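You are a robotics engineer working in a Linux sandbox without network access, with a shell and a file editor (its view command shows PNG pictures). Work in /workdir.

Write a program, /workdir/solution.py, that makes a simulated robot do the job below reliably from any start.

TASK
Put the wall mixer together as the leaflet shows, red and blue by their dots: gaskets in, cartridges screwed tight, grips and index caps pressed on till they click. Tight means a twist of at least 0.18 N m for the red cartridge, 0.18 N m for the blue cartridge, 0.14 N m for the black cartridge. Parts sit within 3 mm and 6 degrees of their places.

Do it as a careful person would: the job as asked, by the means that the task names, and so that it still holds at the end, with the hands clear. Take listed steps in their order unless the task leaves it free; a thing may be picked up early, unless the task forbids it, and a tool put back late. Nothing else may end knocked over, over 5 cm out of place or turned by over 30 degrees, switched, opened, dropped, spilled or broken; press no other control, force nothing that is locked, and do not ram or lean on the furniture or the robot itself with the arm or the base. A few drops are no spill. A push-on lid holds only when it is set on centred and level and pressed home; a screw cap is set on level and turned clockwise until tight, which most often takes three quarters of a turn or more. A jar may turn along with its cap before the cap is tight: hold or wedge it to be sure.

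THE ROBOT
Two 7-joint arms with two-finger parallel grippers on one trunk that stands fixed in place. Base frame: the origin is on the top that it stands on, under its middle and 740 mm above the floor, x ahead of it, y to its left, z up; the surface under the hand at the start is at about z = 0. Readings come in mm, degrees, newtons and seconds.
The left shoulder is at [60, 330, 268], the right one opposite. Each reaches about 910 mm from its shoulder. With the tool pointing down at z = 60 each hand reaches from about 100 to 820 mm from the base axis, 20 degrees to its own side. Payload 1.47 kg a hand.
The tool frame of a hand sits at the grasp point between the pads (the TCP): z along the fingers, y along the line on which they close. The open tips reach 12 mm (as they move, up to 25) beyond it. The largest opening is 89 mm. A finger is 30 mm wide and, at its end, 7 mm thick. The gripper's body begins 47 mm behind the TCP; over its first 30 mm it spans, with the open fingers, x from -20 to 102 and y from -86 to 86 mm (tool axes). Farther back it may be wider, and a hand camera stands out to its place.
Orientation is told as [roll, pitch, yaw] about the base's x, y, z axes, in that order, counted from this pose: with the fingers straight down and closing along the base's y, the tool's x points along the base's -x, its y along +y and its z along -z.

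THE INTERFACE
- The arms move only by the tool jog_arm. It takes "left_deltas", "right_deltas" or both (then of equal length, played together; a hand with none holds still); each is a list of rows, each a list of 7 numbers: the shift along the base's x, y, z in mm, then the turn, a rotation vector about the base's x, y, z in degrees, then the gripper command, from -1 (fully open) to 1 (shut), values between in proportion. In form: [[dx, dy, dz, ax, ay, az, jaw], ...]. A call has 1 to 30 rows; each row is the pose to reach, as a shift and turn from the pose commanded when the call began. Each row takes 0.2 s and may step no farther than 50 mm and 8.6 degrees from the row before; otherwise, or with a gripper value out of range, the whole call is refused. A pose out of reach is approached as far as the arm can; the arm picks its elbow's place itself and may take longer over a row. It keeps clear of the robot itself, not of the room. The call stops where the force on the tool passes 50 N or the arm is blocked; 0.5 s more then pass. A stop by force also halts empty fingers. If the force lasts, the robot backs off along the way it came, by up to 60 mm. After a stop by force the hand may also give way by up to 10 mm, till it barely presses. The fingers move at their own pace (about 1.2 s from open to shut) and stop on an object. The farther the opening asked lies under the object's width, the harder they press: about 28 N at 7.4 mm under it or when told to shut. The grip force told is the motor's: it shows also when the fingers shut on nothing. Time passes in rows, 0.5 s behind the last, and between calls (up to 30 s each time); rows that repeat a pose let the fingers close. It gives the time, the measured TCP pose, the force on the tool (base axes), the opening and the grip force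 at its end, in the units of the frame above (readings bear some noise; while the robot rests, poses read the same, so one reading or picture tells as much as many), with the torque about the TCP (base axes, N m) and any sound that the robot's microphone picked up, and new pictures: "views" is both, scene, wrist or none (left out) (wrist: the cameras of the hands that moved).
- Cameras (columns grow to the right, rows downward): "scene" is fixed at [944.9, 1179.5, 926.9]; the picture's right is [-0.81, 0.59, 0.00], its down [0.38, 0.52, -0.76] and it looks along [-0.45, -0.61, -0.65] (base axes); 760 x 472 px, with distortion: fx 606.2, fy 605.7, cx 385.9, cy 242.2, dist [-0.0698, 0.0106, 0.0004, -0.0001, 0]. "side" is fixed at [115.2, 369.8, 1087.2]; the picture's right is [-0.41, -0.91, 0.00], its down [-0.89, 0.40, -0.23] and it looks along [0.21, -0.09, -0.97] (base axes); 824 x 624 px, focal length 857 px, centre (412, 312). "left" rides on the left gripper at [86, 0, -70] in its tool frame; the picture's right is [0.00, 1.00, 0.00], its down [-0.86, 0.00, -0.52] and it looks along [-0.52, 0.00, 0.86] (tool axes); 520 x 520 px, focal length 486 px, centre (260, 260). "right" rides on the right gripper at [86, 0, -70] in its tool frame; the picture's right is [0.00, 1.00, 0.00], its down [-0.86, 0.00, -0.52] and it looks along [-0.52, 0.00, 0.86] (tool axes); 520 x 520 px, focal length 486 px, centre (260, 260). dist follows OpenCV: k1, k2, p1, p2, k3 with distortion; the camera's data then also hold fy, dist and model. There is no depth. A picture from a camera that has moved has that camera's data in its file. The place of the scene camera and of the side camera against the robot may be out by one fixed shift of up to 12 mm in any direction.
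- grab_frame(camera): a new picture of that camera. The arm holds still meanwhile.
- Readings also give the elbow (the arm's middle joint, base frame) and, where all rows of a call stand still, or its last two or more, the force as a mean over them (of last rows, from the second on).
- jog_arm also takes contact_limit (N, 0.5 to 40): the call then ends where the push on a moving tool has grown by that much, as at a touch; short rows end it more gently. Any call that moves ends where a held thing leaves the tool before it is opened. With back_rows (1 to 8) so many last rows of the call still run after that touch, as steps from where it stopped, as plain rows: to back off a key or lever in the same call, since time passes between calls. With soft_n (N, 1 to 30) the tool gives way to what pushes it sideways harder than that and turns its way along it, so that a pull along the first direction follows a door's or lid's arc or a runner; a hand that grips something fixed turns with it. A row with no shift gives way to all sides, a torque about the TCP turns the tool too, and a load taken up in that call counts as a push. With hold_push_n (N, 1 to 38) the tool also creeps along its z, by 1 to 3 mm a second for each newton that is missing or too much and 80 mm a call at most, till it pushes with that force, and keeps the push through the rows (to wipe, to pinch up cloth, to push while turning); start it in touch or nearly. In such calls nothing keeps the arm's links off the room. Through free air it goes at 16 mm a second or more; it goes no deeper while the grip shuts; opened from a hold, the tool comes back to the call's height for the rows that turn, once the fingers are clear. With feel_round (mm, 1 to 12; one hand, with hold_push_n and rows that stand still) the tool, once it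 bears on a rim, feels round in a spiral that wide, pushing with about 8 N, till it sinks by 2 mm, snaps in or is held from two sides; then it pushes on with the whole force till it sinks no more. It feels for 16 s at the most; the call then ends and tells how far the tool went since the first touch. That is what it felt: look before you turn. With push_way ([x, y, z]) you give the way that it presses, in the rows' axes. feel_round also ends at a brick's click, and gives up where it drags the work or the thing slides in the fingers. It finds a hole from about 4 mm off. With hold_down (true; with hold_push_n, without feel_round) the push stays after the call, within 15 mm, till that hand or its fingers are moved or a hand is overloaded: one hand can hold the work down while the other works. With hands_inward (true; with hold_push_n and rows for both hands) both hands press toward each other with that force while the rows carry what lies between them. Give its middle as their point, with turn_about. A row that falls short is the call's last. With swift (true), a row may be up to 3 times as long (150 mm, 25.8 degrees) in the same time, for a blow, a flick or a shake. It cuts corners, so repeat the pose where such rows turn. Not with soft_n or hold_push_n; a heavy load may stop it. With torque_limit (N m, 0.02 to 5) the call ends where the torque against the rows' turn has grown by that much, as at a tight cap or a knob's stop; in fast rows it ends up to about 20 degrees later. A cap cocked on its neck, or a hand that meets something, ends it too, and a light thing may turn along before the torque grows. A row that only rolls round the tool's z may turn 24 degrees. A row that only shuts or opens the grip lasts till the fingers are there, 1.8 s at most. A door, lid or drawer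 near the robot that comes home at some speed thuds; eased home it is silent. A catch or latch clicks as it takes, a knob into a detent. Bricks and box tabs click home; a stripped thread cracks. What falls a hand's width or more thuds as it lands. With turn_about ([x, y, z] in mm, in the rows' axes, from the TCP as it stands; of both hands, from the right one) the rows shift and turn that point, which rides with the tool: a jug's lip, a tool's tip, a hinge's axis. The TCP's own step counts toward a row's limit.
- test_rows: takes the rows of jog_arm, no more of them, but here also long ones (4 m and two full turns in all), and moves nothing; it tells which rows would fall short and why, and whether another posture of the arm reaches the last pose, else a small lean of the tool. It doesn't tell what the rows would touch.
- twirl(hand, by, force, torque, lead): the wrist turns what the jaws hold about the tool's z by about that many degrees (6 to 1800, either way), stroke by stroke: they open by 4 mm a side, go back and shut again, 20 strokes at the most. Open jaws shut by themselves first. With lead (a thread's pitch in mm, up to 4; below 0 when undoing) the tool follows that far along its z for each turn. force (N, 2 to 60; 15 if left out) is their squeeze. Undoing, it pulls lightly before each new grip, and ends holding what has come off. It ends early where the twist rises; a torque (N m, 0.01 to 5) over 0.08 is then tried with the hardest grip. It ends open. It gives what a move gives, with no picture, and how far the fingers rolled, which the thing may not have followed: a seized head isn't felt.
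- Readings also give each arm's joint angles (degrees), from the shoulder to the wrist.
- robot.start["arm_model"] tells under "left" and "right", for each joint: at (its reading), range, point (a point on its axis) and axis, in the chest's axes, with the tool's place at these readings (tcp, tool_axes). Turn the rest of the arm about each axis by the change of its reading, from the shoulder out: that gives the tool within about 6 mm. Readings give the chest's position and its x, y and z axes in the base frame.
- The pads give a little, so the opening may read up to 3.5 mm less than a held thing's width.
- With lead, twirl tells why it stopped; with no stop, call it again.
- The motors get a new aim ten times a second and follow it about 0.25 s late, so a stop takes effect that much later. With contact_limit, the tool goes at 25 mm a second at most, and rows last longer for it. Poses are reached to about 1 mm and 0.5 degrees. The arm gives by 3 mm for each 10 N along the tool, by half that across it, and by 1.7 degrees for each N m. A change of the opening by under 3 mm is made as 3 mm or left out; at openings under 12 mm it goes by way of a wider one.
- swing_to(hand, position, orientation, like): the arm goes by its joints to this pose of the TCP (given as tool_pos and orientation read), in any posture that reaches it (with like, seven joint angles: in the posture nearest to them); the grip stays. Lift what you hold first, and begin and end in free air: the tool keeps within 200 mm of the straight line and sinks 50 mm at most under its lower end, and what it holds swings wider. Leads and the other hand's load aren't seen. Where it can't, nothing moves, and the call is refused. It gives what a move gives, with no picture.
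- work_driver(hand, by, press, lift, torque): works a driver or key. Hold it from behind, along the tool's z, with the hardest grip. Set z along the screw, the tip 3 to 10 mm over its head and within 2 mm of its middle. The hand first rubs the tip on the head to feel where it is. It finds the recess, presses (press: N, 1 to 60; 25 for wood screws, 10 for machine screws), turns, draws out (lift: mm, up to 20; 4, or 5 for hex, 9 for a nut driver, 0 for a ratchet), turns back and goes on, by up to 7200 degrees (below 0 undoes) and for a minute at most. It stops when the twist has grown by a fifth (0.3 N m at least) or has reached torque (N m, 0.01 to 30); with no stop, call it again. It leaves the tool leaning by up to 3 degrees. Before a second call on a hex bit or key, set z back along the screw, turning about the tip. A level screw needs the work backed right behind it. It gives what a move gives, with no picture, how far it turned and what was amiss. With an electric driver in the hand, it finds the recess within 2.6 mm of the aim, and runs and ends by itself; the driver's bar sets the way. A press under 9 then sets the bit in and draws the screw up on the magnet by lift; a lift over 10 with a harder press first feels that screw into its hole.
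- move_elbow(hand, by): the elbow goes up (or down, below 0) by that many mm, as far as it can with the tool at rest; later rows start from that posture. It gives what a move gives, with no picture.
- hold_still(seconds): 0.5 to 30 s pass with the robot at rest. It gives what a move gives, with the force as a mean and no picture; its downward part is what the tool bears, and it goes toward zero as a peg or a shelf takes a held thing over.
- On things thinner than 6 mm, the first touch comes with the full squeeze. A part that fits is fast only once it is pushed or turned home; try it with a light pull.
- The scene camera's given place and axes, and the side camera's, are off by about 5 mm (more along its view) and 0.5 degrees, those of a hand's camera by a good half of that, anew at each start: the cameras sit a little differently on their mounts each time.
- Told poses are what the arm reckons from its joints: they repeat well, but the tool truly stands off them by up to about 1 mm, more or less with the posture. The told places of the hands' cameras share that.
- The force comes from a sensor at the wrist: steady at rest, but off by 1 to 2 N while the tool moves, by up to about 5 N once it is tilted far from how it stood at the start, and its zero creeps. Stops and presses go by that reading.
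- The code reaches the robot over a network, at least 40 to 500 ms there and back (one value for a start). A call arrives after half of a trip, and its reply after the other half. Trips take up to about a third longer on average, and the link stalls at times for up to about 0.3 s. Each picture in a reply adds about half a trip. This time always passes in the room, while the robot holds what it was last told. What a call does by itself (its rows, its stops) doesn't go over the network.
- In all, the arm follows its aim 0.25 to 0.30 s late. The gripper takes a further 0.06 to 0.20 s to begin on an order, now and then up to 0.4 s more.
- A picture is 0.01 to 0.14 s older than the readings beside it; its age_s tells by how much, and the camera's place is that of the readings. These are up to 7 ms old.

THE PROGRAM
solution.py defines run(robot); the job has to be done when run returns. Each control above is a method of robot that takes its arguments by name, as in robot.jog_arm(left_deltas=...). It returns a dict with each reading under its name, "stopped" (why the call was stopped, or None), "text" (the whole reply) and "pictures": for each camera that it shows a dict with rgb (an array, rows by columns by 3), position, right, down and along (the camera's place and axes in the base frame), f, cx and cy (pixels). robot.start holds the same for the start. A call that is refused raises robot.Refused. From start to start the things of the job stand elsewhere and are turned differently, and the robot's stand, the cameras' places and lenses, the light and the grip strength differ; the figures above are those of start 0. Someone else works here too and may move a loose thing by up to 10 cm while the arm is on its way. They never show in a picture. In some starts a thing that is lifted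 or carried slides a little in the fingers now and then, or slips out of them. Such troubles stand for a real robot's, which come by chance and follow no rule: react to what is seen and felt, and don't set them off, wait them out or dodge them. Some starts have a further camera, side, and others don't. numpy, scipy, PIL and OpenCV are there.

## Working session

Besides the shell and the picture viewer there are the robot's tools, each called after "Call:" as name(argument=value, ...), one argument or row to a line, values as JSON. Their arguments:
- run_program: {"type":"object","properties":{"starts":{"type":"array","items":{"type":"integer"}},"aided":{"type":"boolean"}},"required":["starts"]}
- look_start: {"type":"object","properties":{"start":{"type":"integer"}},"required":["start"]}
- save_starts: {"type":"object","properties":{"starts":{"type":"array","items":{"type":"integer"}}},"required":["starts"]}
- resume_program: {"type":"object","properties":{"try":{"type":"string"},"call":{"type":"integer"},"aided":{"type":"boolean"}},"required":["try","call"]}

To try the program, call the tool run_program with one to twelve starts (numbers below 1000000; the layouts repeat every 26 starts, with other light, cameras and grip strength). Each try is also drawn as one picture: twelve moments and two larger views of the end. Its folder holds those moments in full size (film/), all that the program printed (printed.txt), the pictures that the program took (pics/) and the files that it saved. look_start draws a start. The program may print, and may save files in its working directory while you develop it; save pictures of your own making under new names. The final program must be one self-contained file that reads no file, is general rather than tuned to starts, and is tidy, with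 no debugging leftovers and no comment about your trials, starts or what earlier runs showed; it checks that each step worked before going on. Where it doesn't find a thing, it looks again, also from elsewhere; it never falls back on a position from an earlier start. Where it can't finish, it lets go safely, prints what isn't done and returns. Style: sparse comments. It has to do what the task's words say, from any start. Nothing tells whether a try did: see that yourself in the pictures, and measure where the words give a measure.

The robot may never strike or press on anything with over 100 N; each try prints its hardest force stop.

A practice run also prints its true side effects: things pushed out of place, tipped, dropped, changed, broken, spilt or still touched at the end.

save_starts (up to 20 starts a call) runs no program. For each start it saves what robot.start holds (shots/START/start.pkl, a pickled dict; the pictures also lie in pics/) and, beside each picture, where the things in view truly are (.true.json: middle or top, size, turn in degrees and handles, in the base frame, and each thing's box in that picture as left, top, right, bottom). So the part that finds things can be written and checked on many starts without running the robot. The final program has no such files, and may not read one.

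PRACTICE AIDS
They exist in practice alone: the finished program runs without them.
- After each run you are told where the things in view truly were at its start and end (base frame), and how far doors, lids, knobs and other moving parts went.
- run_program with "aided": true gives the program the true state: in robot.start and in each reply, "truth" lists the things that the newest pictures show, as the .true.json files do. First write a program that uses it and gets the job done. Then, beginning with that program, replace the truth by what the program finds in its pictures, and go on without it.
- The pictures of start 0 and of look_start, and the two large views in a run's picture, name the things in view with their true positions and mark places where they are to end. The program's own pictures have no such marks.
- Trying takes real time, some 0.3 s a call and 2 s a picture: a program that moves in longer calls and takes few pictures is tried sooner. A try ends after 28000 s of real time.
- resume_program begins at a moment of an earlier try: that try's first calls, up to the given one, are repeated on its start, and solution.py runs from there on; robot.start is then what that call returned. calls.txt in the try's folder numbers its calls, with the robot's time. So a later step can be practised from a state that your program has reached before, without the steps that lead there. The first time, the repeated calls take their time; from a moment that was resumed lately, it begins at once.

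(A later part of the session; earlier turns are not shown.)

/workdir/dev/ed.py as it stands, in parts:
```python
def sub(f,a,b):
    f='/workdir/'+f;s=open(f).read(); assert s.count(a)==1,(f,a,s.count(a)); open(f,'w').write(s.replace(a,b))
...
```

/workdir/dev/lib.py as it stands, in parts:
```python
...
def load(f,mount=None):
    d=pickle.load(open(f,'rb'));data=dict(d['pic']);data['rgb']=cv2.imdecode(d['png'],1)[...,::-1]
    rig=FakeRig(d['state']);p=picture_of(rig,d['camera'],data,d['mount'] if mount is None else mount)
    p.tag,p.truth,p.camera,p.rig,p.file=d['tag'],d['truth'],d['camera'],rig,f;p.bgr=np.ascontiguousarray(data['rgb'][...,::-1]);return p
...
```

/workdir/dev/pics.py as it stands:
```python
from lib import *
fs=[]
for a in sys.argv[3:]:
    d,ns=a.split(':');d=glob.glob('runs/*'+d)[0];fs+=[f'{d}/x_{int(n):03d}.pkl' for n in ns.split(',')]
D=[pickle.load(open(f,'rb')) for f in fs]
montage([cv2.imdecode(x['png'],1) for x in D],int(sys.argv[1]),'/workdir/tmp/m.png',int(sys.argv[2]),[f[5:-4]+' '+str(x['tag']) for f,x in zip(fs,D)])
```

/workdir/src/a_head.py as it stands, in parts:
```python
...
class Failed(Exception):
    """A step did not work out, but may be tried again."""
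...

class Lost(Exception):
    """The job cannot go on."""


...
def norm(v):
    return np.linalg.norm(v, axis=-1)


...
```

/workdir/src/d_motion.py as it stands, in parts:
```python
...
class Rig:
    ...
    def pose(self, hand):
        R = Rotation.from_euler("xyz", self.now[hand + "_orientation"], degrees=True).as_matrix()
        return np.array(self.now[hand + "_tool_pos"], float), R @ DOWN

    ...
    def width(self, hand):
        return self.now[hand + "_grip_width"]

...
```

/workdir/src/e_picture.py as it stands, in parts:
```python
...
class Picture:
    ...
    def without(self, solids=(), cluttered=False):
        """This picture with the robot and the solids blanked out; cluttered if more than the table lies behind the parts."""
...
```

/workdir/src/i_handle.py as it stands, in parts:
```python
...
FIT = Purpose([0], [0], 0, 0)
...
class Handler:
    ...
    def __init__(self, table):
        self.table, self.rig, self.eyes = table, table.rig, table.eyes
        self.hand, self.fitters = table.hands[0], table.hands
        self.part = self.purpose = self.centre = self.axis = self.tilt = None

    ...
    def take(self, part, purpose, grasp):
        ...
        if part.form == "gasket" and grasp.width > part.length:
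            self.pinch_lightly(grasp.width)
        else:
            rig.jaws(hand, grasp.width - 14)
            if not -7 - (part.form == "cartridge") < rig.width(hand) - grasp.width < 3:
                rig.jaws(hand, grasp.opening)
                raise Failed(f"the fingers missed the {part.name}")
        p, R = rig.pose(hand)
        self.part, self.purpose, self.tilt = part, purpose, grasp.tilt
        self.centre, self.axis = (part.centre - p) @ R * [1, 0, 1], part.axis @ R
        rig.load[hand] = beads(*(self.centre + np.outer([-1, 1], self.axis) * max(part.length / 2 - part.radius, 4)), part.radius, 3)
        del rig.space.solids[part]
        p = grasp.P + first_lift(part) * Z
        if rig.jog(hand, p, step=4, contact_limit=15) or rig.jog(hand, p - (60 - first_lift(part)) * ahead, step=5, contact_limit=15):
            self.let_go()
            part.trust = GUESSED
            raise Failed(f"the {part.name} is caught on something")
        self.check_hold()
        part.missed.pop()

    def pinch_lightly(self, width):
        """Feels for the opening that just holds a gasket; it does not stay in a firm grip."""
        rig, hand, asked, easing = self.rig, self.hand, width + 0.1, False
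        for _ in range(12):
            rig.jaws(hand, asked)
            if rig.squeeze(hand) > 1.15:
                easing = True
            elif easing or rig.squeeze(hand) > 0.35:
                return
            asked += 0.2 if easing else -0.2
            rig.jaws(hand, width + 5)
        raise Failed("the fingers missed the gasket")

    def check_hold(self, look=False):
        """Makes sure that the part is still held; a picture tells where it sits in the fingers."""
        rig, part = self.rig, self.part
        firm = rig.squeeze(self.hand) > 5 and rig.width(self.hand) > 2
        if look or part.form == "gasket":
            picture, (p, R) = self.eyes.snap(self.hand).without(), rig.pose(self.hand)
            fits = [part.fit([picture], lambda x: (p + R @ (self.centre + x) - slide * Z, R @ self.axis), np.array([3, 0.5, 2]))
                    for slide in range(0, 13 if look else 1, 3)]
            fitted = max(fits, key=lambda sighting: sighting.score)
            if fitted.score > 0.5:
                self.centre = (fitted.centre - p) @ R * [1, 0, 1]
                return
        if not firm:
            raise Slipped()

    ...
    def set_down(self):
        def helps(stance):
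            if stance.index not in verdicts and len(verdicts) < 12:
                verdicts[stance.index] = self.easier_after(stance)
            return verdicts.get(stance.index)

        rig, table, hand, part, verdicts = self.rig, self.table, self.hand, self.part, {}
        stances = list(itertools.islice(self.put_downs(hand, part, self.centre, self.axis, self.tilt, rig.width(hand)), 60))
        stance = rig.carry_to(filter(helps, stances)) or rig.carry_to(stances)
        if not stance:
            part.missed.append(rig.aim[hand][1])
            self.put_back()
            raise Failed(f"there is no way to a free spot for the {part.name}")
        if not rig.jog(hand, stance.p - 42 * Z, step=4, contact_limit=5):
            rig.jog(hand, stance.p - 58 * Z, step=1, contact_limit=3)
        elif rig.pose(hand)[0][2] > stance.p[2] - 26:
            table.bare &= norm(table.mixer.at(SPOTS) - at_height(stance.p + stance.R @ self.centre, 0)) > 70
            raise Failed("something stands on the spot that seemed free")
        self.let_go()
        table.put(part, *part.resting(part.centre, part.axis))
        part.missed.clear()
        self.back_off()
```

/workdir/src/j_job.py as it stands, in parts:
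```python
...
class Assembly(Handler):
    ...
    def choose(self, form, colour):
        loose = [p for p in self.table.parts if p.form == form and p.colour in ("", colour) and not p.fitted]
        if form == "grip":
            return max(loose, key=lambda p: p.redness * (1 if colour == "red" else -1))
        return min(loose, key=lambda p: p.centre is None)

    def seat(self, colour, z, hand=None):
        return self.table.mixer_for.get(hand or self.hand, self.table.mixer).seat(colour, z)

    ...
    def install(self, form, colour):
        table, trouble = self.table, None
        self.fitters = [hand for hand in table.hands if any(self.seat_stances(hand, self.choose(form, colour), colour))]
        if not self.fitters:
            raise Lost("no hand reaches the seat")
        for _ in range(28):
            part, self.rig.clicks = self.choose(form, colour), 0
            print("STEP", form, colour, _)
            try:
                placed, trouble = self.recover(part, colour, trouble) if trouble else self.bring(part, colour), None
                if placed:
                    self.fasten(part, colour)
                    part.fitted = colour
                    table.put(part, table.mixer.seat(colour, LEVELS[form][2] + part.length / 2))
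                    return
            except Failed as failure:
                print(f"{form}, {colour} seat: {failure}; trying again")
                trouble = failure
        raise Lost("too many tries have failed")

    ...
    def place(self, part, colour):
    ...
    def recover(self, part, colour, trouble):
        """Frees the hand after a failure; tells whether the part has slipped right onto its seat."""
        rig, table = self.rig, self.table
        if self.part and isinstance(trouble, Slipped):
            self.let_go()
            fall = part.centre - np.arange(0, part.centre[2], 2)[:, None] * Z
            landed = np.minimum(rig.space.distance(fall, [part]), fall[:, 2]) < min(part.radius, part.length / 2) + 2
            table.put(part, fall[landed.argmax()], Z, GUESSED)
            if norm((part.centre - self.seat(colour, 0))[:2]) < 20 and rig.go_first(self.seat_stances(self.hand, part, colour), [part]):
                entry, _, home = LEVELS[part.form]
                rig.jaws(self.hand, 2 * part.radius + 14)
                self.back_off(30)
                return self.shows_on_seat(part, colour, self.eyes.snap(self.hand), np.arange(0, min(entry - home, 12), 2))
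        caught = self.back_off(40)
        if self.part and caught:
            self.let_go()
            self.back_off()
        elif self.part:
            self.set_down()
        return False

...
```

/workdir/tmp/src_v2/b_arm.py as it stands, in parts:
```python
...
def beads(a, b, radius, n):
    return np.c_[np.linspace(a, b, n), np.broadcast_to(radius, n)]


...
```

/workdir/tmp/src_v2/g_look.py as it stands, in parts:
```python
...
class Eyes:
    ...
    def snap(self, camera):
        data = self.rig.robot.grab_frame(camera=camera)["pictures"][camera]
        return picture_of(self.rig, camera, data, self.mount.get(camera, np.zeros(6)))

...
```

```bash
cd /workdir && cat src/e_picture.py src/f_parts.py; ls dev; sed -n 1,40p dev/common.py 2>/dev/null
```

```text
# Pictures

PLAIN, RED, BLUE, BRASS, FIBRE, BRIGHT, BLACK, DARK, HOLLOW, WOOD, TINT = range(11)


def ramp(values, low, high):
    return np.clip((values - low) / (high - low), 0, 1)


def table_colour(tones):
    """The commonest brown, leaving out the yellower ones of the floor and the block."""
    brown = np.float32([0.28, 0.34, 4.3])
    for span in (0.15, 0.1, 0.08, 0.06, 0.06):
        near = tones[(np.abs(tones - brown) < [span, 1.3 * span, 0.6]).all(1)]
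        if len(near) > 200:
            yellow = near[:, 1] - near[:, 0]
            brown = np.median(near[yellow < np.percentile(yellow, 15) + 0.11], 0)
    return brown


def classify(tone):
    """How well each pixel fits each kind of surface."""
    u, v, light = tone.transpose(2, 0, 1)
    red = ramp(u - 0.3 * v, 0.36, 0.56)
    blue = ramp(v, -0.34, -0.52)
    brass = ramp(v - 0.8 * u, 0.22, 0.4)
    fibre = ramp(u - 0.5 * v, 0.13, 0.22) * ramp(u, 0.7, 0.5)
    grey = ramp(u, -0.07, -0.14) * (1 - blue)
    plain = 1 - np.max([red, blue, brass, fibre, grey], 0)
    wood = ramp(v - 1.3 * u, 0.03, 0.1) * ramp(light, -0.1, 0.15) * plain
    tint = np.maximum(ramp(u - 0.3 * v, 0.12, 0.3), ramp(v, -0.26, -0.42))
    dark = ramp(light, -0.1, -0.5)
    return np.dstack([plain, red, blue, brass, fibre, grey * ramp(light, -0.3, 0.1), grey * ramp(light, 0.4, 0),
                      dark, np.maximum(grey, dark), wood, tint])


def edge_field(image, faint):
    """The direction of the edges as doubled angles; faint edges count less."""
    dx, dy = [cv2.Sobel(np.float32(image), -1, *order, scale=1 / 8) for order in ((1, 0), (0, 1))]
    field = np.dstack([(dx * dx - dy * dy).sum(2), (2 * dx * dy).sum(2)])
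    return field / (norm(field)[..., None] + faint ** 2)


class Picture:
    """A picture with its camera's geometry; colours are told as log ratios to the table's colour."""

    def __init__(self, data, mount=np.zeros(6)):
        self.told = (np.array(data["position"], float),
                     Rotation.from_matrix(np.array([data["right"], data["down"], data["along"]]).T).as_matrix())
        self.focal = np.array([data["f"], data.get("fy", data["f"])])
        self.middle = np.array([data["cx"], data["cy"]]) - 0.5
        self.k1, self.k2 = data.get("dist", (0, 0))[:2]
        self.remount(mount)
        self.rgb = cv2.GaussianBlur(np.asarray(data["rgb"], np.float32), (0, 0), 0.8)
        self.shown, self.robot, self.cluttered = np.ones(self.rgb.shape[:2], np.uint8), [], False
        r, g, b = np.log(self.rgb + 4).transpose(2, 0, 1)
        tone = np.dstack([r - g, g - b, (r + g + b) / 3])
        self.tone = tone - table_colour(tone[::4, ::4].reshape(-1, 3))
        self.classes = classify(self.tone)

    def remount(self, mount):
        p, R = self.told
        self.p, self.R = p + R @ mount[:3], R @ Rotation.from_rotvec(mount[3:], degrees=True).as_matrix()
        return self

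    def stretch(self, n):
        r2 = np.minimum((n * n).sum(-1, keepdims=True), 2)
        return 1 + self.k1 * r2 + self.k2 * r2 * r2

    def project(self, points):
        q = (points - self.p) @ self.R
        n = q[..., :2] / np.maximum(q[..., 2:], 1)
        return n * self.stretch(n) * self.focal + self.middle

    def rays(self, pixels):
        n = bent = (pixels - self.middle) / self.focal
        for _ in range(4):
            n = bent / self.stretch(n)
        return unit(np.concatenate([n, np.ones(n.shape[:-1] + (1,))], -1) @ self.R.T)

    def on_level(self, pixels, z):
        rays = self.rays(pixels)
        return self.p + rays * (z - self.p[2]) / np.minimum(rays[..., 2:], -1e-3)

    def scale(self, point):
        """Pixels to the millimetre at this point."""
        return self.focal[0] / np.maximum((point - self.p) @ self.R[:, 2], 1)

    def read(self, image, points, outside=0.0):
        """The image's values where these points show."""
        u, v = np.moveaxis(np.rint(self.project(points)).astype(int), -1, 0)
        rows, columns = self.shown.shape
        i, j = np.clip(v, 0, rows - 1), np.clip(u, 0, columns - 1)
        shows = (i == v) & (j == u) & (self.shown[i, j] > 0)
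        return np.where(shows[..., None] if image.ndim == 3 else shows, image[i, j], outside)

    def edges(self, points, tangents, reach, sides=None):
        """Seeks edges across an outline, between the surfaces at its two sides; gives pixels, normals and merits."""
        pixels = self.project(points)
        normals = unit(self.project(points + 0.2 * tangents) - pixels) @ [[0, 1], [-1, 0]]
        steps, each = np.arange(-int(2 * reach) - 4, int(2 * reach) + 5) / 2, np.arange(len(points))
        line = np.float32(pixels[:, None] + steps[:, None] * normals[:, None])
        rgb = cv2.remap(self.rgb, line, None, cv2.INTER_LINEAR, borderMode=cv2.BORDER_REPLICATE)
        slope = norm(rgb[:, 5:-1] - rgb[:, 1:-5])
        before, here, after = slope[:, :-2], slope[:, 1:-1], slope[:, 2:]
        merit = np.sqrt(here / (norm(rgb[:, 4:-4]) + 25)) * (here >= before) * (here >= after)
        shown = cv2.remap(self.shown, line, None, cv2.INTER_NEAREST)
        merit *= shown[:, 8:] * shown[:, :-8] * self.read(self.shown, points)[:, None]
        if sides is not None:
            u, v = np.clip(np.rint(line).astype(int), 0, np.array(self.shown.shape[::-1]) - 1).transpose(2, 0, 1)
            leaning = self.classes[v, u, sides[1][:, None]] - self.classes[v, u, sides[0][:, None]]
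            merit *= np.clip(leaning[:, 8:] - leaning[:, :-8], 0.05, 1)
        best = each, np.argmax(merit * (1 - 0.4 * (steps[4:-4] / reach) ** 2), 1)
        shifts = steps[4:-4] + 0.25 * np.clip((before - after) / np.minimum(before - 2 * here + after, -1e-6), -1, 1)
        return pixels + shifts[best][:, None] * normals, normals, merit[best]

    def without(self, solids=(), cluttered=False):
        """This picture with the robot and the solids blanked out; cluttered if more than the table lies behind the parts."""
        picture = copy.copy(self)
        picture.shown, picture.cluttered = np.ones_like(self.shown), cluttered
        for corners in self.robot + [(grid(*np.outer(half + 1, [-1, 1]))[:, None] + radius * ring(12)).reshape(-1, 3) @ R.T + centre
                                     for centre, R, half, radius, _ in solids]:
            cloud = np.linspace(corners[:, None], corners[::len(corners) // 9 + 1], 12).reshape(-1, 3)
            cloud = cloud[(cloud - self.p) @ self.R[:, 2] > 10]
            if len(cloud):
                cv2.fillConvexPoly(picture.shown, cv2.convexHull(np.int32(self.project(cloud))), 0)
        return picture

    def table(self):
        u, v, light = cv2.GaussianBlur(self.tone, (0, 0), 1.2).transpose(2, 0, 1)
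        return (np.abs(u) < 0.09) & (np.abs(v - 1.3 * u) < 0.09) & (np.abs(light + 0.15) < 0.6) & (self.shown > 0)

    def table_points(self):
        """Points on the rim of the table's surface as far as it shows."""
        mask = cv2.morphologyEx(np.uint8(cv2.blur(np.float32(self.table()), (7, 7)) > 0.7), cv2.MORPH_OPEN, np.ones((9, 9)))
        rims = [c[:, 0] for c in cv2.findContours(mask, cv2.RETR_EXTERNAL, cv2.CHAIN_APPROX_SIMPLE)[0]
                if cv2.contourArea(c) > 1500]
        patches = [self.on_level(rim, 0) for rim in rims]
        return np.vstack([np.zeros((0, 3))] + [p for p in patches if norm(p - [400, 0, 0]).min() < 600])

    def spots(self, surface, diameter, z, least=0.15):
        """Places at height z where a patch of this surface, or else of anything but table, stands out."""
        size = max(3, int(diameter * self.scale(self.on_level(self.middle, z)))) // 2 * 2 + 1
        share = np.float32(self.classes[..., surface] if surface else ~self.table()) * self.shown
        contrast = cv2.blur(share, (size, size)) - cv2.blur(share, (2 * size + 1, 2 * size + 1))
        contrast = cv2.GaussianBlur(contrast, (0, 0), size / 6)
        rows, columns = np.nonzero((contrast == maximum_filter(contrast, size)) & (contrast > least))
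        return self.on_level(np.c_[columns, rows][np.argsort(-contrast[rows, columns])[:10]], z)


def picture_of(rig, camera, data, mount=np.zeros(6)):
    """Makes a Picture that knows where the robot stood."""
    picture = Picture(data, mount)
    sphere = unit(grid([-1, 0, 1], [-1, 0, 1], [-1, 0, 1]))
    for hand in HANDS:
        width, (p, R) = rig.width(hand), rig.pose(hand)
        (centres,), radii, link = rig.arms[hand].balls(rig.joints(hand)[None], hand_balls(width))
        apart = (link < 6) | (hand != camera)
        picture.robot += [centre + (radius + 9) * sphere for centre, radius in zip(centres[apart], radii[apart])]
        for side in (-1, 1) if hand == camera else ():
            for finger in (grid([-16, 16], [-0.7, 8], [-50, 1]), grid([-10, 10], [0, 16], [-50, -9])):
                picture.robot.append((finger + [0, width / 2, tip(width)]) * [1, side, 1] @ R.T + p)
    return picture


# Parts

CHROME, GLOSS, PAINT = (BRIGHT, PLAIN), (BLACK, DARK), None
# Outlines from the foot up: height, radius and the surface that leads there. A surface that mirrors
# looks different where it shows the ceiling and where it shows the table.
OUTLINES = {
    "gasket": [(0, 12.5, FIBRE), (0, 15.8, FIBRE), (4, 15.8, FIBRE), (4, 12.5, FIBRE), (0, 12.5, FIBRE)],
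    "cartridge": [(0, 0, BRASS), (0, 6.8, BRASS), (2, 8.8, BRASS), (14, 8.8, BRASS), (14, 15, BRASS), (16, 15, BRASS),
                  (27.2, 13.6, BRASS), (27.2, 8.9, BRASS), (39, 8.9, PAINT), (40, 8, PAINT), (40, 3.9, PAINT),
                  (51.8, 3.8, BRASS), (52, 0, BRASS)],
    "sleeve": [(0, 0, HOLLOW), (0, 18, HOLLOW), (0, 20.4, CHROME), (29, 19.6, CHROME), (31, 9.8, CHROME), (31, 0, DARK)],
    "grip": [(0, 0, DARK), (0, 4, DARK), (0, 22.5, CHROME), (6, 22.5, TINT), (22, 21.9, CHROME), (24, 6.1, CHROME),
             (30, 6.1, BRIGHT), (30, 0, BRIGHT)],
    "diverter grip": [(0, 0, GLOSS), (0, 17, GLOSS), (26.5, 16.5, GLOSS), (28, 0, GLOSS)],
    "cap": [(0, 0, PAINT), (0, 10.5, PAINT), (8, 10.5, PAINT), (10, 9, PAINT), (10.5, 0, PAINT)],
}
PAINTS = {"red": RED, "blue": BLUE, "black": BLACK, "": PLAIN}
# Height and radius of the hole that tells the two ends of a part apart.
BORES = {"sleeve": (31, 9.8), "diverter grip": (0, 4), "cap": (0, 6.5)}
LYING = turn(Z, np.arange(0, 360, 20)) @ turn(Y, 100) @ Z
RESTING = np.vstack([Z, -Z, ring(18)])
TUMBLED = np.vstack([RESTING] + [turn(Z, np.arange(0, 360, step)) @ turn(Y, 90 + side * slope) @ Z
                                 for slope, step in ((22, 24), (45, 30), (68, 60)) for side in (-1, 1)])
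GUESSED, SEEN, EXAMINED = range(3)
Sighting = collections.namedtuple("Sighting", "score centre axis")


class Part:
    """A round part: its look, and where its centre and axis are thought to be."""

    def __init__(self, form, colour=""):
        self.form, self.colour, self.name = form, colour, f"{colour} {form}".strip()
        heights, self.radii = np.array([row[:2] for row in OUTLINES[form]], float).T
        self.length, self.radius = heights.max(), self.radii.max()
        self.heights = heights - self.length / 2 + 0.01 * np.arange(len(heights))
        self.surfaces = np.array([np.broadcast_to(PAINTS[colour] if row[2] is PAINT else row[2], 2)
                                  for row in OUTLINES[form][1:]])
        self.surface = {"gasket": FIBRE, "cartridge": BRASS, "sleeve": BRIGHT, "grip": BRIGHT}.get(form, PAINTS[colour])
        self.centre, self.axis, self.redness = None, Z, 0.0
        self.trust, self.missed, self.fitted = GUESSED, [], None

    def foot(self):
        return self.centre - self.axis * self.length / 2

    def upright(self):
        return bool(self.axis[2] > 0.995)

    def solids(self):
        pieces = [(0, 14, 9), (14, 28, 15), (28, 52, 9)] if self.form == "cartridge" else [(0, self.length, self.radius)]
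        return [cylinder(self.foot() + low * self.axis, self.axis, r, high - low, 1.5) for low, high, r in pieces]

    def depth_below(self, axis):
        """How far the part reaches below its centre."""
        return np.max(self.radii * norm(axis[..., None, :2]) - self.heights * axis[..., 2:], -1)

    def resting(self, centre, axis):
        """The pose that the part takes on the table when it is let go in this one."""
        axes = unit(axis + np.outer(np.arange(-0.2, 0.21, 0.02), Z))
        axis = Z if axis[2] > 0.995 else axes[self.depth_below(axes).argmin()]
        return at_height(centre, self.depth_below(axis)), axis

    def shows(self, picture, centre):
        return picture.read(picture.shown, centre + self.radius * ring(12)).mean() > 0.55

    def cast(self, centre, axis, eye, targets):
        """The surfaces that the eye sees along its rays through the targets, and how far behind these they lie."""
        frame, h, r = frame_along(axis), self.heights[:, None], self.radii[:, None]
        o, d = (targets - centre) @ frame, unit(targets - eye) @ frame
        rise = np.diff(h, axis=0)
        slope = np.diff(r, axis=0) / rise
        ro, rd = r[:-1] + slope * (o[:, 2] - h[:-1]), slope * d[:, 2]
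        a, b, c = [(i[:, :2] * j[:, :2]).sum(1) - k for i, j, k in ((d, d, rd * rd), (o, d, ro * rd), (o, o, ro * ro))]
        with np.errstate(invalid="ignore", divide="ignore"):
            t = (np.multiply.outer([-1, 1], np.sqrt(b * b - a * c)) - b) / a
            t = np.where(np.abs((o[:, 2] + t * d[:, 2] - h[:-1]) / rise - 0.5) <= 0.5, t, 999).min(0)
        piece, depth = t.argmin(0), t.min(0)
        normal = unit(np.c_[unit((o + depth[:, None] * d)[:, :2]), -slope[piece]])
        downward = (d - 2 * normal * (d * normal).sum(1, keepdims=True)) @ frame[2] < 0.1
        return np.where(depth < 999, self.surfaces[piece, 1 * downward], PLAIN), depth

    def outline(self, centre, axis, picture):
        """Points on the edges that show, with their tangents and the surfaces at their two sides."""
        eye = picture.p
        spokes, side = ring(48) @ frame_along(axis).T, unit(np.cross(axis, centre - eye))
        points = [centre + h * axis + r * spokes[::1 if r > 9.5 else 2] for h, r in zip(self.heights, self.radii) if r]
        tangents = [np.cross(axis, rim - centre) for rim in points]
        for i in np.flatnonzero(np.diff(self.heights) > 5):
            h = np.arange(self.heights[i] + 1.5, self.heights[i + 1] - 1, 1.5)[:, None]
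            r = np.interp(h, self.heights[i:i + 2], self.radii[i:i + 2])
            points += [centre + h * axis + r * side, centre + h * axis - r * side]
            tangents.append(np.tile(axis, (2 * len(h), 1)))
        points, tangents = np.vstack(points), unit(np.vstack(tangents))
        across = np.cross(unit(points - eye), tangents)
        (first, a), (second, b) = [self.cast(centre, axis, eye, points + s * unit(across)) for s in (-0.15, 0.15)]
        keep = ((first != second) | picture.cluttered & (np.abs(a - b) > 99)) & (np.minimum(a, b) > -3) & (norm(across) > 0.3)
        return points[keep], tangents[keep], None if picture.cluttered else (first[keep], second[keep])

    def match(self, picture, guess, axes, reach, level=None):
        """The best Sighting near the guess with one of these axes, resting on the level if one is given."""
        view = frame_along(unit(guess - picture.p))
        half = int(np.hypot(self.heights, self.radii).max()) + 6

        def plane(n):
            return guess + grid(*[np.arange(-n, n + 1)] * 2, [0]).reshape(2 * n + 1, -1, 3) @ view.T

        shown, classes, rgb = [np.float32(picture.read(image, plane(half + reach))) for image in (picture.shown, picture.classes, picture.rgb)]
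        field = edge_field(np.log(rgb + 4), 0.06) * cv2.erode(shown, np.ones((3, 3)))[..., None]

        def share(image, template, least):
            size = norm(np.atleast_3d(template))
            seen = np.maximum(cv2.matchTemplate(shown, size, cv2.TM_CCORR), least * size.sum() + 1e-3)
            return np.clip(cv2.matchTemplate(image, template, cv2.TM_CCORR) / seen, 0.01, 1)

        best = Sighting(0.0, guess, axes[0])
        for axis in axes:
            labels, depth = [a.reshape(2 * half + 1, -1) for a in self.cast(guess, axis, picture.p, plane(half).reshape(-1, 3))]
            masks = {label: np.float32(labels == label) for label in np.unique(labels) if label != PLAIN}
            if picture.cluttered:
                score = share(field, edge_field(np.dstack([depth < 999, labels > 0, *masks.values()]), 0.5), 0.7)
            else:
                away = cv2.distanceTransform(np.uint8(labels == PLAIN), cv2.DIST_L2, 3)
                score = share(classes[..., PLAIN], np.float32((away > 1) & (away < 5)), 0.5)
            for label, mask in masks.items():
                score = score * share(classes[..., label], mask, 0.6) ** min(1, mask.sum() / 150, 1 - picture.cluttered / 2)
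            i, j = np.unravel_index(np.argmax(score), score.shape)
            if score[i, j] > best.score:
                centre = guess + view @ [i - reach, j - reach, 0]
                if level is not None:
                    centre = picture.on_level(picture.project(centre), level + self.depth_below(axis))
                best = Sighting(float(score[i, j]), centre, axis)
        return best

    def fit(self, pictures, pose_of, spread):
        """Fits the edges of the part, posed by pose_of(x); the score is the share of them that is found."""
        x = np.zeros(len(spread))
        for reach in (3, 2, 1.2, 1.2):
            centre, axis = pose_of(x)
            found = []
            for picture in pictures:
                points, tangents, sides = self.outline(centre, axis, picture)
                scale, shown = picture.scale(centre), picture.read(picture.shown, points) > 0
                pixels, normals, merit = picture.edges(points, tangents, max(1.5, reach * scale), sides)
                found.append((picture, points[shown] - centre, pixels[shown], normals[shown] / scale, merit[shown]))
            weight = ramp(np.concatenate([f[4] for f in found]), 0.03, 0.2)

            def misses(x):
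                moved, leaning = pose_of(x)
                R = Rotation.from_rotvec(np.cross(axis, leaning)).as_matrix()
                return np.concatenate([((picture.project(moved + points @ R.T) - pixels) * normals).sum(1)
                                       for picture, points, pixels, normals, _ in found])

            x = least_squares(lambda x: np.r_[weight * misses(x), 0.3 * x / spread], x, loss="cauchy", f_scale=reach / 4).x
        agree = (np.abs(misses(x)) < max(0.6, 1.1 / scale)) & (weight > 0.3)
        return Sighting(float(agree.sum() / max(len(weight), 20)), *pose_of(x))

    def fit_resting(self, pictures, sighting, level):
        """Fits the part as it stands or lies on this level."""
        lying = abs(sighting.axis[2]) < 0.999

        def pose_of(x):
            axis = sighting.axis
            if lying:
                axis = turn(Z, x[2]) @ turn(unit(np.cross(Z, axis)), x[3]) @ axis
            return at_height(sighting.centre[:2] + x[:2], level + self.depth_below(axis)), axis

        return self.fit(pictures, pose_of, np.array([20, 20, 40, 10][:4 if lying else 2]))

    def fit_freely(self, pictures, sighting):
        frame = frame_along(sighting.axis)
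        return self.fit(pictures, lambda x: (sighting.centre + x[:3], unit(frame @ [x[3], x[4], 57])), np.array([20, 20, 4, 15, 15]))

    def bore_evidence(self, pictures, centre, axis):
        """Above zero where the bore shows at the end that this axis puts it, below zero where it is missing."""
        height, radius = BORES[self.form]
        middle, spokes = centre + (height - self.length / 2) * axis, ring(32) @ frame_along(axis).T
        points, total, chance = middle + radius * spokes, 0.0, 0.58 + 0.15 * abs(axis[2])
        for picture in pictures:
            facing = unit(middle - centre) @ unit(picture.p - middle)
            if facing > 0.25 and picture.read(picture.shown, points).mean() > 0.8:
                u, v = unit(picture.project(points + np.cross(axis, spokes)) - picture.project(points)).T
                shifts = grid(*[np.arange(-2, 2.1, 0.4)] * 2, [0]) @ picture.R.T
                field = picture.read(edge_field(np.log(picture.rgb + 4), 0.1 / picture.scale(middle)), points + shifts[:, None])
                total += facing * ((field * np.c_[v * v - u * u, -2 * u * v]).sum(2).mean(1).max() - chance)
        return total

    def right_end_up(self, pictures, centre, axis):
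        if self.form in BORES:
            return max((axis, -axis), key=lambda way: self.bore_evidence(pictures, centre, way))
        return -axis if self.form == "gasket" and axis[2] < 0 else axis

    def make_out(self, pictures, guess):
        """The best Sighting in any pose near the guess, from several close pictures."""
        def likeness(sighting):
            usual = self.form != "cap" or not 0.2 < abs(sighting.axis[2]) < 0.98
            return (1 if usual else 0.8) * np.mean([self.match(picture, sighting.centre, [sighting.axis], 2).score for picture in pictures])

        def crossing(axis):
            matches = [self.match(picture, guess, [axis], 16) for picture in pictures]
            planes = [(m.score * frame_along(unit(m.centre - p.p))[:, :2].T, m.centre) for m, p in zip(matches, pictures)]
            planes.append((0.03 * Z[None], guess))
            centre = np.linalg.lstsq(np.vstack([n for n, _ in planes]), np.concatenate([n @ p for n, p in planes]), None)[0]
            return Sighting(sum(m.score for m in matches), centre, axis)

        tries = [crossing(axis) for axis in TUMBLED]
        tries = tries[:2] + sorted(sorted(tries[2:], key=lambda s: s.score)[-24:], key=likeness)[-5:]
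        fits = [self.fit_freely(pictures, self.fit_freely(pictures, s)) for s in tries]
        return max((s._replace(score=s.score * likeness(s)) for s in fits), key=lambda s: s.score)

    def settle(self, pictures, sighting, level):
        """Refines the sighting, if it fits a part that rests on this level."""
        axis = np.sign(sighting.axis[2]) * Z if norm(sighting.axis[:2]) * self.radius < 1.9 else sighting.axis
        if -7 < sighting.centre[2] - self.depth_below(axis) - level < 3.5:
            return self.fit_resting(pictures, sighting._replace(axis=axis), level)
        return sighting

    def band_redness(self, picture):
        """Above zero where the grip's band shows red, below zero where it shows blue."""
        points = self.foot() + 3 * self.axis + self.radius * ring(36) @ frame_along(self.axis).T
        classes = picture.read(picture.classes, points[self.cast(self.centre, self.axis, picture.p, points)[0] == TINT])
        return float(np.sum(classes[:, RED] - classes[:, BLUE]))

    def spots(self, picture, surface=None):
        return picture.spots(surface, 1.85 * self.radius, min(15, self.length / 2), 0.1)

    def sightings(self, pictures, block):
        """Where the pictures show such a part, standing or lying."""
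        found = []
        for picture in pictures:
            tries = [(spot, axes, 14, 0.0) for spot in self.spots(picture, self.surface)
                     for axes in ([Z], LYING)[:1 + (self.form == "cartridge")]]
            holders = {"gasket": PEGS, "cartridge": HOLES}.get(self.form, ()) if block else ()
            tries += [(block.at(p) + self.length / 2 * Z, [Z], 5, p[2]) for p in holders]
            for guess, axes, reach, level in tries:
                if not self.shows(picture, guess) or (block and not level and block.covers(guess, [85, 49])):
                    continue
                first = self.match(picture, guess, axes, reach, level)
                if first.score > 0.2 and all(norm(first.centre - s.centre) > 5 or first.axis @ s.axis < 0.9 for s in found):
                    views = [p for p in pictures if p is picture or self.shows(p, first.centre)]
                    fitted = self.fit_resting(views, first, level)
                    looks = np.mean([self.match(p, fitted.centre, [fitted.axis], 2).score for p in views])
                    found.append(fitted._replace(score=looks * fitted.score))
        return found
arm.py
cal.py
crop.py
drops.py
e1.py
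e10.py
e11.py
e12.py
e13.py
e14.py
e15.py
e16.py
e17.py
e18.py
e19.py
e2.py
e20.py
e21.py
e22.py
e23.py
e3.py
e30.py
e31.py
e32.py
e33.py
e4.py
e5.py
e6.py
e7.py
e8.py
e9.py
ed.py
gask.py
holds.py
hook.py
layout.py
lib.py
mixdraw.py
mixpics.py
mont.py
montage.py
near.py
pics.py
pinch.py
show
swings.py
t_block.py
t_bore0.py
t_bore1.py
t_brown.py
t_brown2.py
t_brown3.py
t_close.py
t_cls.py
t_fence.py
t_fence2.py
t_kin.py
t_nudge.py
t_one.py
t_plan.py
t_probe.py
t_seat.py
t_stock.py
t_stray.py
t_survey.py
t_things.py
t_tmp.py
t_tumble.py
t_why.py
track.py
vis0.py
xlib.py
```

```bash
cd /workdir && cat py; cat dev/xlib.py; ./py dev/pics.py 1 520 052_start2636:45
```

```text
#!/bin/bash
cd /workdir; PYTHONPATH=/workdir/dev:/workdir:$PYTHONPATH exec python3 "$@"
import numpy as np, cv2, pickle, json
from scipy.spatial.transform import Rotation as Rot
R0=np.diag([-1.,1,-1])
def rpy2R(o): return Rot.from_euler('xyz',o,degrees=True).as_matrix()@R0
def R2rpy(R): return Rot.from_matrix(R@R0).as_euler('xyz',degrees=True)
def Rz(a): return Rot.from_euler('z',a,degrees=True).as_matrix()
CAMP=np.array([86.,0,-70]); CAMR=np.array([[0,1,0],[-.855,0,-.5186],[-.5186,0,.855]]).T
class X:
    def __init__(s,robot):
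        s.r=robot; s.last=robot.start; s.jaw={'left':-1,'right':-1}; s.n=0
    def pose(s,h): return np.array(s.last[h+'_tool_pos']),rpy2R(s.last[h+'_orientation'])
    def call(s,name,show=False,**k):
        r=getattr(s.r,name)(**k)
        if show: print('>>',name,{a:b for a,b in k.items() if 'deltas' not in a},'\n'+r['text'])
        if 'left_tool_pos' in r or 'right_tool_pos' in r: s.last={**s.last,**r}
        return r
    def brief(s,h,tag=''):
        r=s.last; print(tag,'t',r['time_s'],r[h+'_tool_pos'],r[h+'_orientation'],'F',r[h+'_ft_force'],'T',r[h+'_torque'],'w',r[h+'_grip_width'],r[h+'_gripper_force'],[l[:150] for l in r['text'].split('\n') if not l.startswith(('left_','right_','chest','time_s')) and 'joints allow' not in l])
    def move(s,h,p=None,R=None,jaw=None,step=45,show=False,**k):
        if jaw is not None: s.jaw[h]=jaw
        p0,Ra=s.pose(h); p=p0 if p is None else np.array(p,float); R=Ra if R is None else R
        d=p-p0; w=Rot.from_matrix(R@Ra.T).as_rotvec(degrees=True)
        n=int(max(1,np.ceil(np.linalg.norm(d)/step),np.ceil(np.linalg.norm(w)/8)))
        while n>0:
            m=min(n,30)
            rows=[[*(d*(i+1)/n),*(w*(i+1)/n),s.jaw[h]] for i in range(m)]
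            r=s.call('jog_arm',show=show,**{h+'_deltas':[[float(v) for v in x] for x in rows]},**k)
            d=d*(1-m/n);w=w*(1-m/n);n-=m
            if r['stopped']: break
        return r
    def width(s,h,w,**k): return s.move(h,jaw=float(np.clip(1-2*w/89,-1,1)),**k)
    def swing(s,h,p,R,**k): return s.call('swing_to',hand=h,position=[float(v) for v in p],orientation=[float(v) for v in R2rpy(R)],**k)
    def campose(s,target,dist,az,el):
        a,e=np.radians([az,el]); al=np.array([np.cos(a)*np.cos(e),np.sin(a)*np.cos(e),-np.sin(e)])
        ri=np.array([-np.sin(a),np.cos(a),0]); C=np.array([ri,np.cross(al,ri),al]).T
        R=Rot.from_matrix(C@CAMR.T).as_matrix(); return np.array(target)-dist*al-R@CAMP,R
    def snap(s,c,name):
        r=s.call('grab_frame',camera=c); p=r['pictures'][c]
        cv2.imwrite(f'x_{name}.png',p['rgb'][...,::-1]); pickle.dump({'pic':p,'state':{k:v for k,v in s.last.items() if k!='pictures'},'truth':r.get('truth')},open(f'x_{name}.pkl','wb'))
        return r
def tip(w): return 12+np.sqrt(55**2-(w/2-9)**2)-42.04
def down(yaw): return Rz(yaw)@R0
def fine(x,h,p,R,n=2):
    for i in range(n+1):
        x.move(h,p,R)
        if np.linalg.norm(x.pose(h)[0]-p)<.25: break
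def rows(x,h,rs,**k): return x.call('jog_arm',**{h+'_deltas':[[float(v) for v in r]+([x.jaw[h]] if len(r)==6 else []) for r in rs]},**k)
MC=np.array([383.45,253.54,0]); MA=-134.95
def seat(k): return MC+Rz(MA)@[78*k,8.5,0]
Z=np.array([0,0,1.])

def tr(x,h,name,*keys):
    r=x.snap(h,name); print('   TRUTH',[(t['name'],t['centre'],t['yaw'],t['tilt'],t['foot_top_z']) for t in r['truth'] if any(k in t['name'] for k in keys) and t['centre'][2]>50])
```

View /workdir/tmp/m.png

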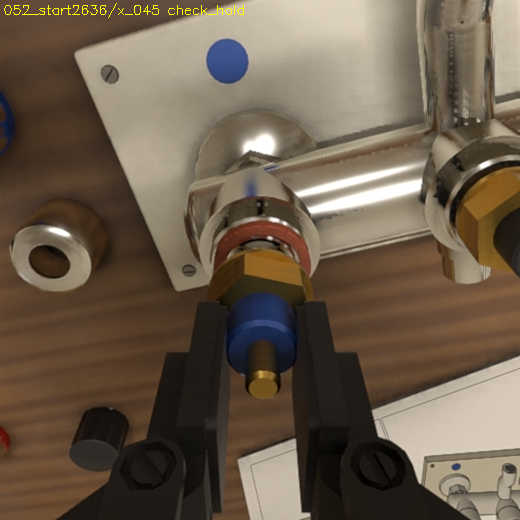

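```bash
cd /workdir && PYTHONPATH=dev python3 - <<'E'
from ed import *
sub('src/a_head.py','''class Lost(Exception):''','''class Caught(Failed):
    """A part does not come off its place."""


class Lost(Exception):''')
f='src/i_handle.py'
sub(f,"self.part = self.purpose = self.centre = self.axis = self.tilt = None","self.part = self.purpose = self.grasp = self.centre = self.axis = None")
sub(f,'''        self.part, self.purpose, self.tilt = part, purpose, grasp.tilt
        self.centre, self.axis = (part.centre - p) @ R * [1, 0, 1], part.axis @ R
        rig.load[hand] = beads(*(self.centre + np.outer([-1, 1], self.axis) * max(part.length / 2 - part.radius, 4)), part.radius, 3)
''','''        self.part, self.purpose, self.grasp, self.axis, rig.clicks = part, purpose, grasp, part.axis @ R, 0
        self.note_hold((part.centre - p) @ R)
''')
sub(f,'''raise Failed(f"the {part.name} is caught on something")''','''raise Caught(f"the {part.name} is caught on something")''')
sub(f,'''    def pinch_lightly(self, width):''','''    def note_hold(self, centre):
        """Notes where the held part's centre is in the tool frame."""
        part, self.centre = self.part, centre * [1, 0, 1]
        ends = self.centre + np.outer([-1, 1], self.axis) * max(part.length / 2 - part.radius, 4)
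        self.rig.load[self.hand] = beads(*ends, part.radius, 3)

    def pinch_lightly(self, width):''')
sub(f,'''        if look or part.form == "gasket":
            picture, (p, R) = self.eyes.snap(self.hand).without(), rig.pose(self.hand)
''','''        if firm and rig.width(self.hand) < self.grasp.width - 8:
            self.note_hold(self.centre - 12 * R[2])
            raise Failed(f"the {part.name} has slid down in the fingers")
        if look or part.form == "gasket":
            picture = self.eyes.snap(self.hand).without()
''')
sub(f,'''        rig, part = self.rig, self.part
        firm =''','''        rig, part, (p, R) = self.rig, self.part, self.rig.pose(self.hand)
        firm =''')
sub(f,"self.centre = (fitted.centre - p) @ R * [1, 0, 1]","self.note_hold((fitted.centre - p) @ R)")
sub(f,"self.centre, self.axis, self.tilt, rig.width(hand)","self.centre, self.axis, self.grasp.tilt, rig.width(hand)")
f='src/j_job.py'
sub(f,"part, self.rig.clicks = self.choose(form, colour), 0","part = self.choose(form, colour)")
sub(f,'''tells whether the part has slipped right onto its seat."""
        rig, table = self.rig, self.table
''','''tells whether the part has got onto its seat all the same."""
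        rig, table = self.rig, self.table
        if isinstance(trouble, Caught) and self.purpose is FIT and norm((part.centre - self.seat(colour, 0))[:2]) < 3:
            return True
''')
E
grep -n "self.tilt\|\.tilt" src/*.py dev/t_kin.py dev/hook.py | cut -c1-170; cat src/f_mixer.py src/f_things.py src/g_look.py; sed -n 1,8p src/h_table.py | head -3
```

```text
src/i_handle.py:124:            if grasp.tilt not in settable:
src/i_handle.py:125:                settable[grasp.tilt] = purpose is FIT or any(self.put_downs(
src/i_handle.py:126:                    hand, part, (part.centre - grasp.P) @ grasp.R, part.axis @ grasp.R, grasp.tilt, grasp.width))
src/i_handle.py:127:            if settable[grasp.tilt]:
src/i_handle.py:306:        stances = list(itertools.islice(self.put_downs(hand, part, self.centre, self.axis, self.grasp.tilt, rig.width(hand)), 60))
dev/hook.py:35:    if g: print('   PLAN',self.hand,{id(FIT):'fit',id(STAND):'stand',id(LAY):'lay',id(FREE):'free',id(MOVE):'move'}[id(purpose)],'pitch,bank',np.degrees(np

# The mixer

PLATE_TOP = 15.0
DOTS = np.array([[-78, -43.5, PLATE_TOP], [78, -43.5, PLATE_TOP]])
SCREWS = grid([-128, 128], [-51.5, 51.5], [PLATE_TOP])
SEAT_X = {"red": -78.0, "black": 0.0, "blue": 78.0}


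class Place:
    """Where a thing stands on the table."""

    def __init__(self, x, y, yaw):
        self.p, self.yaw, self.R = np.array([x, y, 0.0]), yaw, turn(Z, yaw)

    def at(self, points):
        return np.asarray(points, float) @ self.R.T + self.p

    def covers(self, point, half):
        return bool((np.abs((point - self.p) @ self.R)[:2] < half).all())


class Mixer(Place):
    """The mixer's plate, with the spout along -y; sense is 1 where the blue dot lies towards +x, else -1."""

    def __init__(self, x, y, yaw, sense=1):
        super().__init__(x, y, yaw)
        self.sense = sense

    def seat(self, colour, z):
        return self.at([self.sense * SEAT_X[colour], 8.5, z])

    def solids(self):
        pipes = [([-102, 8.5, 58], [102, 8.5, 58], 19), ([0, 54, 58], [0, -45, 58], 12),
                 ([0, -40, 59], [0, -78, 78], 12), ([0, -70, 77], [0, -111, 77], 13)]
        pipes += [([x, 8.5, low], [x, 8.5, high], radius) for x in SEAT_X.values()
                  for low, high, radius in ((15 if x else 40, 88, 21), (88, 96, 16), (15, 24, 31)) if x or high > 24]
        return [box(self.at([0, 0, 7.5]), self.R, [278, 125, PLATE_TOP], 2)] + [
            cylinder(a, unit(b - a), radius, norm(b - a), 2) for (a, b), radius in ((self.at(p[:2]), p[2]) for p in pipes)]


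def find_mixer(picture):
    """The plate by its red and blue dot, or None."""
    dots = [picture.spots(paint, 16, PLATE_TOP) for paint in (RED, BLUE)]
    white = picture.classes[..., BRIGHT]
    front = grid([-115, -100, -56, -40, 40, 56, 100, 115], [-56, -45, -34], [PLATE_TOP])
    beyond = grid([-110, -80, -50, 50, 80, 110], [-85], [PLATE_TOP])
    best, found = 0.45, None
    for red, blue, sense in itertools.product(*dots, (1, -1)):
        if abs(norm(blue - red) - 156) < 9:
            yaw = heading(sense * (blue - red))
            mixer = Mixer(*((red + blue) / 2 - turn(Z, yaw) @ DOTS.mean(0))[:2], yaw, sense)
            score = picture.read(white, mixer.at(front), 0.5).mean() - picture.read(white, mixer.at(beyond), 0.3).mean()
            if score > best:
                best, found = score, mixer
    return found


def find_mark(picture, guess, radius, reach):
    """The pixel of a dot or screw on the plate near the guessed place, or None."""
    spokes, light = ring(24), picture.tone[..., 2]
    places = guess + grid(*[np.arange(-reach, reach + 0.1, 0.7)] * 2, [0])
    step = (picture.read(light, places[:, None] + (radius + 1.6) * spokes, -9)
            - picture.read(light, places[:, None] + (radius - 1.2) * spokes, 9))
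    score = np.percentile(step, 15, axis=1) + 0.2 * step.mean(1)
    if score.max() < 0.15:
        return None
    place = places[np.argmax(score)]
    for _ in range(3):
        pixels, _, strength = picture.edges(place + radius * spokes, np.cross(Z, spokes), 2.5)
        off = ((picture.on_level(pixels, guess[2]) - place) * spokes).sum(1) - radius
        terms = np.c_[spokes[:, :2], np.ones(len(spokes))]
        fit = least_squares(lambda x: (terms @ x - off) * (strength > 0), np.zeros(3), loss="cauchy", f_scale=0.15)
        place = place + at_height(fit.x, 0)
    good = np.mean((np.abs(fit.fun) < 0.35) & (strength > 0)) > 0.8 and abs(fit.x[2]) < 0.6
    return picture.project(place) if good else None


def calibrate(pictures, mixer, doubt):
    """Refines the hand camera's mount, and the mixer's place within about doubt mm, on the dots and screws."""
    def moved(x):
        return Mixer(*(mixer.p[:2] + x[6:8]), mixer.yaw + x[8], mixer.sense)

    def misses(x):
        errors = [picture.remount(x[:6]).project(moved(x).at(point)) - pixel for picture, point, pixel in seen]
        return np.r_[np.ravel(errors) / 0.4, x / [3, 3, 4, 0.5, 0.5, 0.5, doubt, doubt, doubt / 4]]

    marks, x = [(point, 8.9) for point in DOTS] + [(point, 3.9) for point in SCREWS], np.zeros(9)
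    for reach in (8, 2.1):
        seen = [(picture, point, find_mark(picture, moved(x).at(point), radius, reach))
                for picture in [p.remount(x[:6]).without() for p in pictures] for point, radius in marks]
        seen = [s for s in seen if s[2] is not None]
        x = least_squares(misses, x, loss="soft_l1").x
    return x[:6], moved(x), len(seen)


# The leaflet and the block

SLOPE = turn(X, 60.5)
HOLES, PEGS = grid([-60, 0, 60], [29], [6]), grid([-35, 35], [-26], [18])


def border(half_x, half_y):
    along = np.linspace(-0.9, 0.9, 8)
    return np.vstack([grid(half_x * along, [-half_y, half_y], [0]), grid([-half_x, half_x], half_y * along, [0])])


def fit_flat(pictures, surface, pattern, guesses, steps):
    """Places a thing so that the surface shows at the inner points of pattern(step) and not at the outer ones."""
    def score(poses, step):
        inner, outer = [points @ turn(Z, poses[:, 2]).transpose(0, 2, 1) + (poses * [1, 1, 0])[:, None] for points in pattern(step)]
        return sum(picture.read(picture.classes[..., surface], inner, 0.4).mean(1) - 0.4
                   - picture.read(picture.classes[..., surface], outer).mean(1) for picture in pictures)

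    poses = guesses
    for step in steps:
        scores = np.concatenate([score(poses[first:first + 1000], step) for first in range(0, len(poses), 1000)])
        best = poses[np.argmax(scores)]
        poses = best + grid(*[np.linspace(-1, 1, 7)] * 3) * step * [1, 1, 70 / norm(pattern(0)[1][:, :2]).max()]
    return Place(*best) if scores.max() > 0.12 else None


def find_leaflet(pictures, mixer):
    def pattern(step):
        inner = np.vstack([border(210 - step, 152 - step), border(120, 90)])
        return [points @ SLOPE.T + [0, -21, 132] for points in (inner, border(210 + step, 152 + step))]

    around = grid(np.arange(-240, 241, 30), np.arange(150, 421, 30), np.arange(-40, 41, 8))
    guesses = np.c_[mixer.at(around)[:, :2], mixer.yaw + around[:, 2]]
    return fit_flat(pictures, BRIGHT, pattern, guesses, (30, 15, 6, 3))


def leaflet_solids(place):
    return [box(place.at([0, -21, 132]), place.R @ SLOPE, [420, 304, 6], 12),
            box(place.at([0, 45, 90]), place.R, [420, 100, 180], 12), box(place.p, place.R, [420, 193, 8], 4)]


def find_block(pictures):
    def pattern(step):
        holes = (HOLES + 15 * Z)[:, None]
        inner = [border(89 - step, 24 - step) + [0, 29, 21], border(89 - step, 22 - step) + [0, -31, 6],
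                 *(holes + (10 + step) * ring(10))]
        outer = [border(93 + step, 57 + step) + 10 * Z, *(holes + max(10 - step, 2) * ring(10))]
        return np.vstack(inner), np.vstack(outer)

    spots = np.vstack([picture.spots(WOOD, 110, 15, 0.12)[:2] for picture in pictures]) * [1, 1, 0]
    guesses = (spots[:, None] + grid(*[np.arange(-48, 49, 12)] * 2, np.arange(0, 360, 10))).reshape(-1, 3)
    return fit_flat(pictures, WOOD, pattern, guesses, (8, 6, 3, 1.5, 1.5)) if len(spots) else None


def block_solids(place):
    return [box(place.at([0, 0, 3]), place.R, [180, 108, 6], 1.5), box(place.at([0, 29, 10.5]), place.R, [180, 50, 21], 1.5),
            *(cylinder(place.at(peg * [1, 1, 0]), Z, 14, 22, 1) for peg in PEGS)]

# Looking round

class Eyes:
    """Aims the hand cameras and keeps what is known of their mounts."""

    def __init__(self, rig):
        self.rig, self.mount = rig, {hand: np.zeros(6) for hand in HANDS}
        p, R = rig.pose(HANDS[0])
        place, axes = Picture(rig.now["pictures"][HANDS[0]]).told
        self.place, self.along = (place - p) @ R, axes[:, 2] @ R

    def snap(self, camera):
        data = self.rig.robot.grab_frame(camera=camera)["pictures"][camera]
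        return picture_of(self.rig, camera, data, self.mount.get(camera, np.zeros(6)))

    def in_sight(self, stance, point, skip):
        line = np.linspace(point, stance.p + stance.R @ self.place, 14)[2:-4]
        (centres,), radii, link = self.rig.arms[stance.hand].balls(stance.q[None], BODY_BALLS)
        columns = [np.c_[b[:, :3] + arm.shoulder, b[:, 3]] for arm in self.rig.arms.values() for b in LINK_BALLS[:2]]
        balls = np.vstack([np.c_[centres, radii][link < 6], *columns])
        return (ball_gap(line[None], np.full(len(line), 15), balls[None, :, :3], balls[:, 3])[0] > 0
                and self.rig.space.distance(line, skip).min() > 0)

    def look(self, hands, point, distance, tilt=0, yaw=None, skip=()):
        """Takes a picture of the point from about this distance, tilt and side."""
        rig = self.rig
        options = grid(np.arange(0, 360, 20), [-30, -15, 0, 15, 31, 45, 60], distance * np.array([1, 1.3]))
        R = pointing(options[:, 0], options[:, 1])
        P = point - R @ self.place - R @ self.along * options[:, 2:]
        cost = 0.5 * np.abs(options[:, 1] - tilt) + 40 * (options[:, 2] / distance - 1)
        if yaw is not None:
            cost = cost + 0.5 * np.abs(wrap(options[:, 0] - yaw))
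        for hand in hands:
            stances = (s for s in rig.postures(hand, P, R, cost, padded(rig.shape(hand), 12)) if self.in_sight(s, point, skip))
            if rig.go_first(stances):
                return self.snap(hand)
        return None


ROUND = np.array([[-330, -130], [-330, 110], [-110, 170], [110, 170], [310, 110], [310, -130], [100, -150], [-100, -150]])
SEARCH = sorted(grid(np.arange(-625, 626, 250), [-330, -110, 110, 380]), key=norm)
```

```bash
cd /workdir && ./build dev/hook.py && df -h /workdir | tail -1 && du -sh runs
```

```text
1965 solution.py
/dev/vda        252G  8.1G   74G  10% /
5.9G	runs
```

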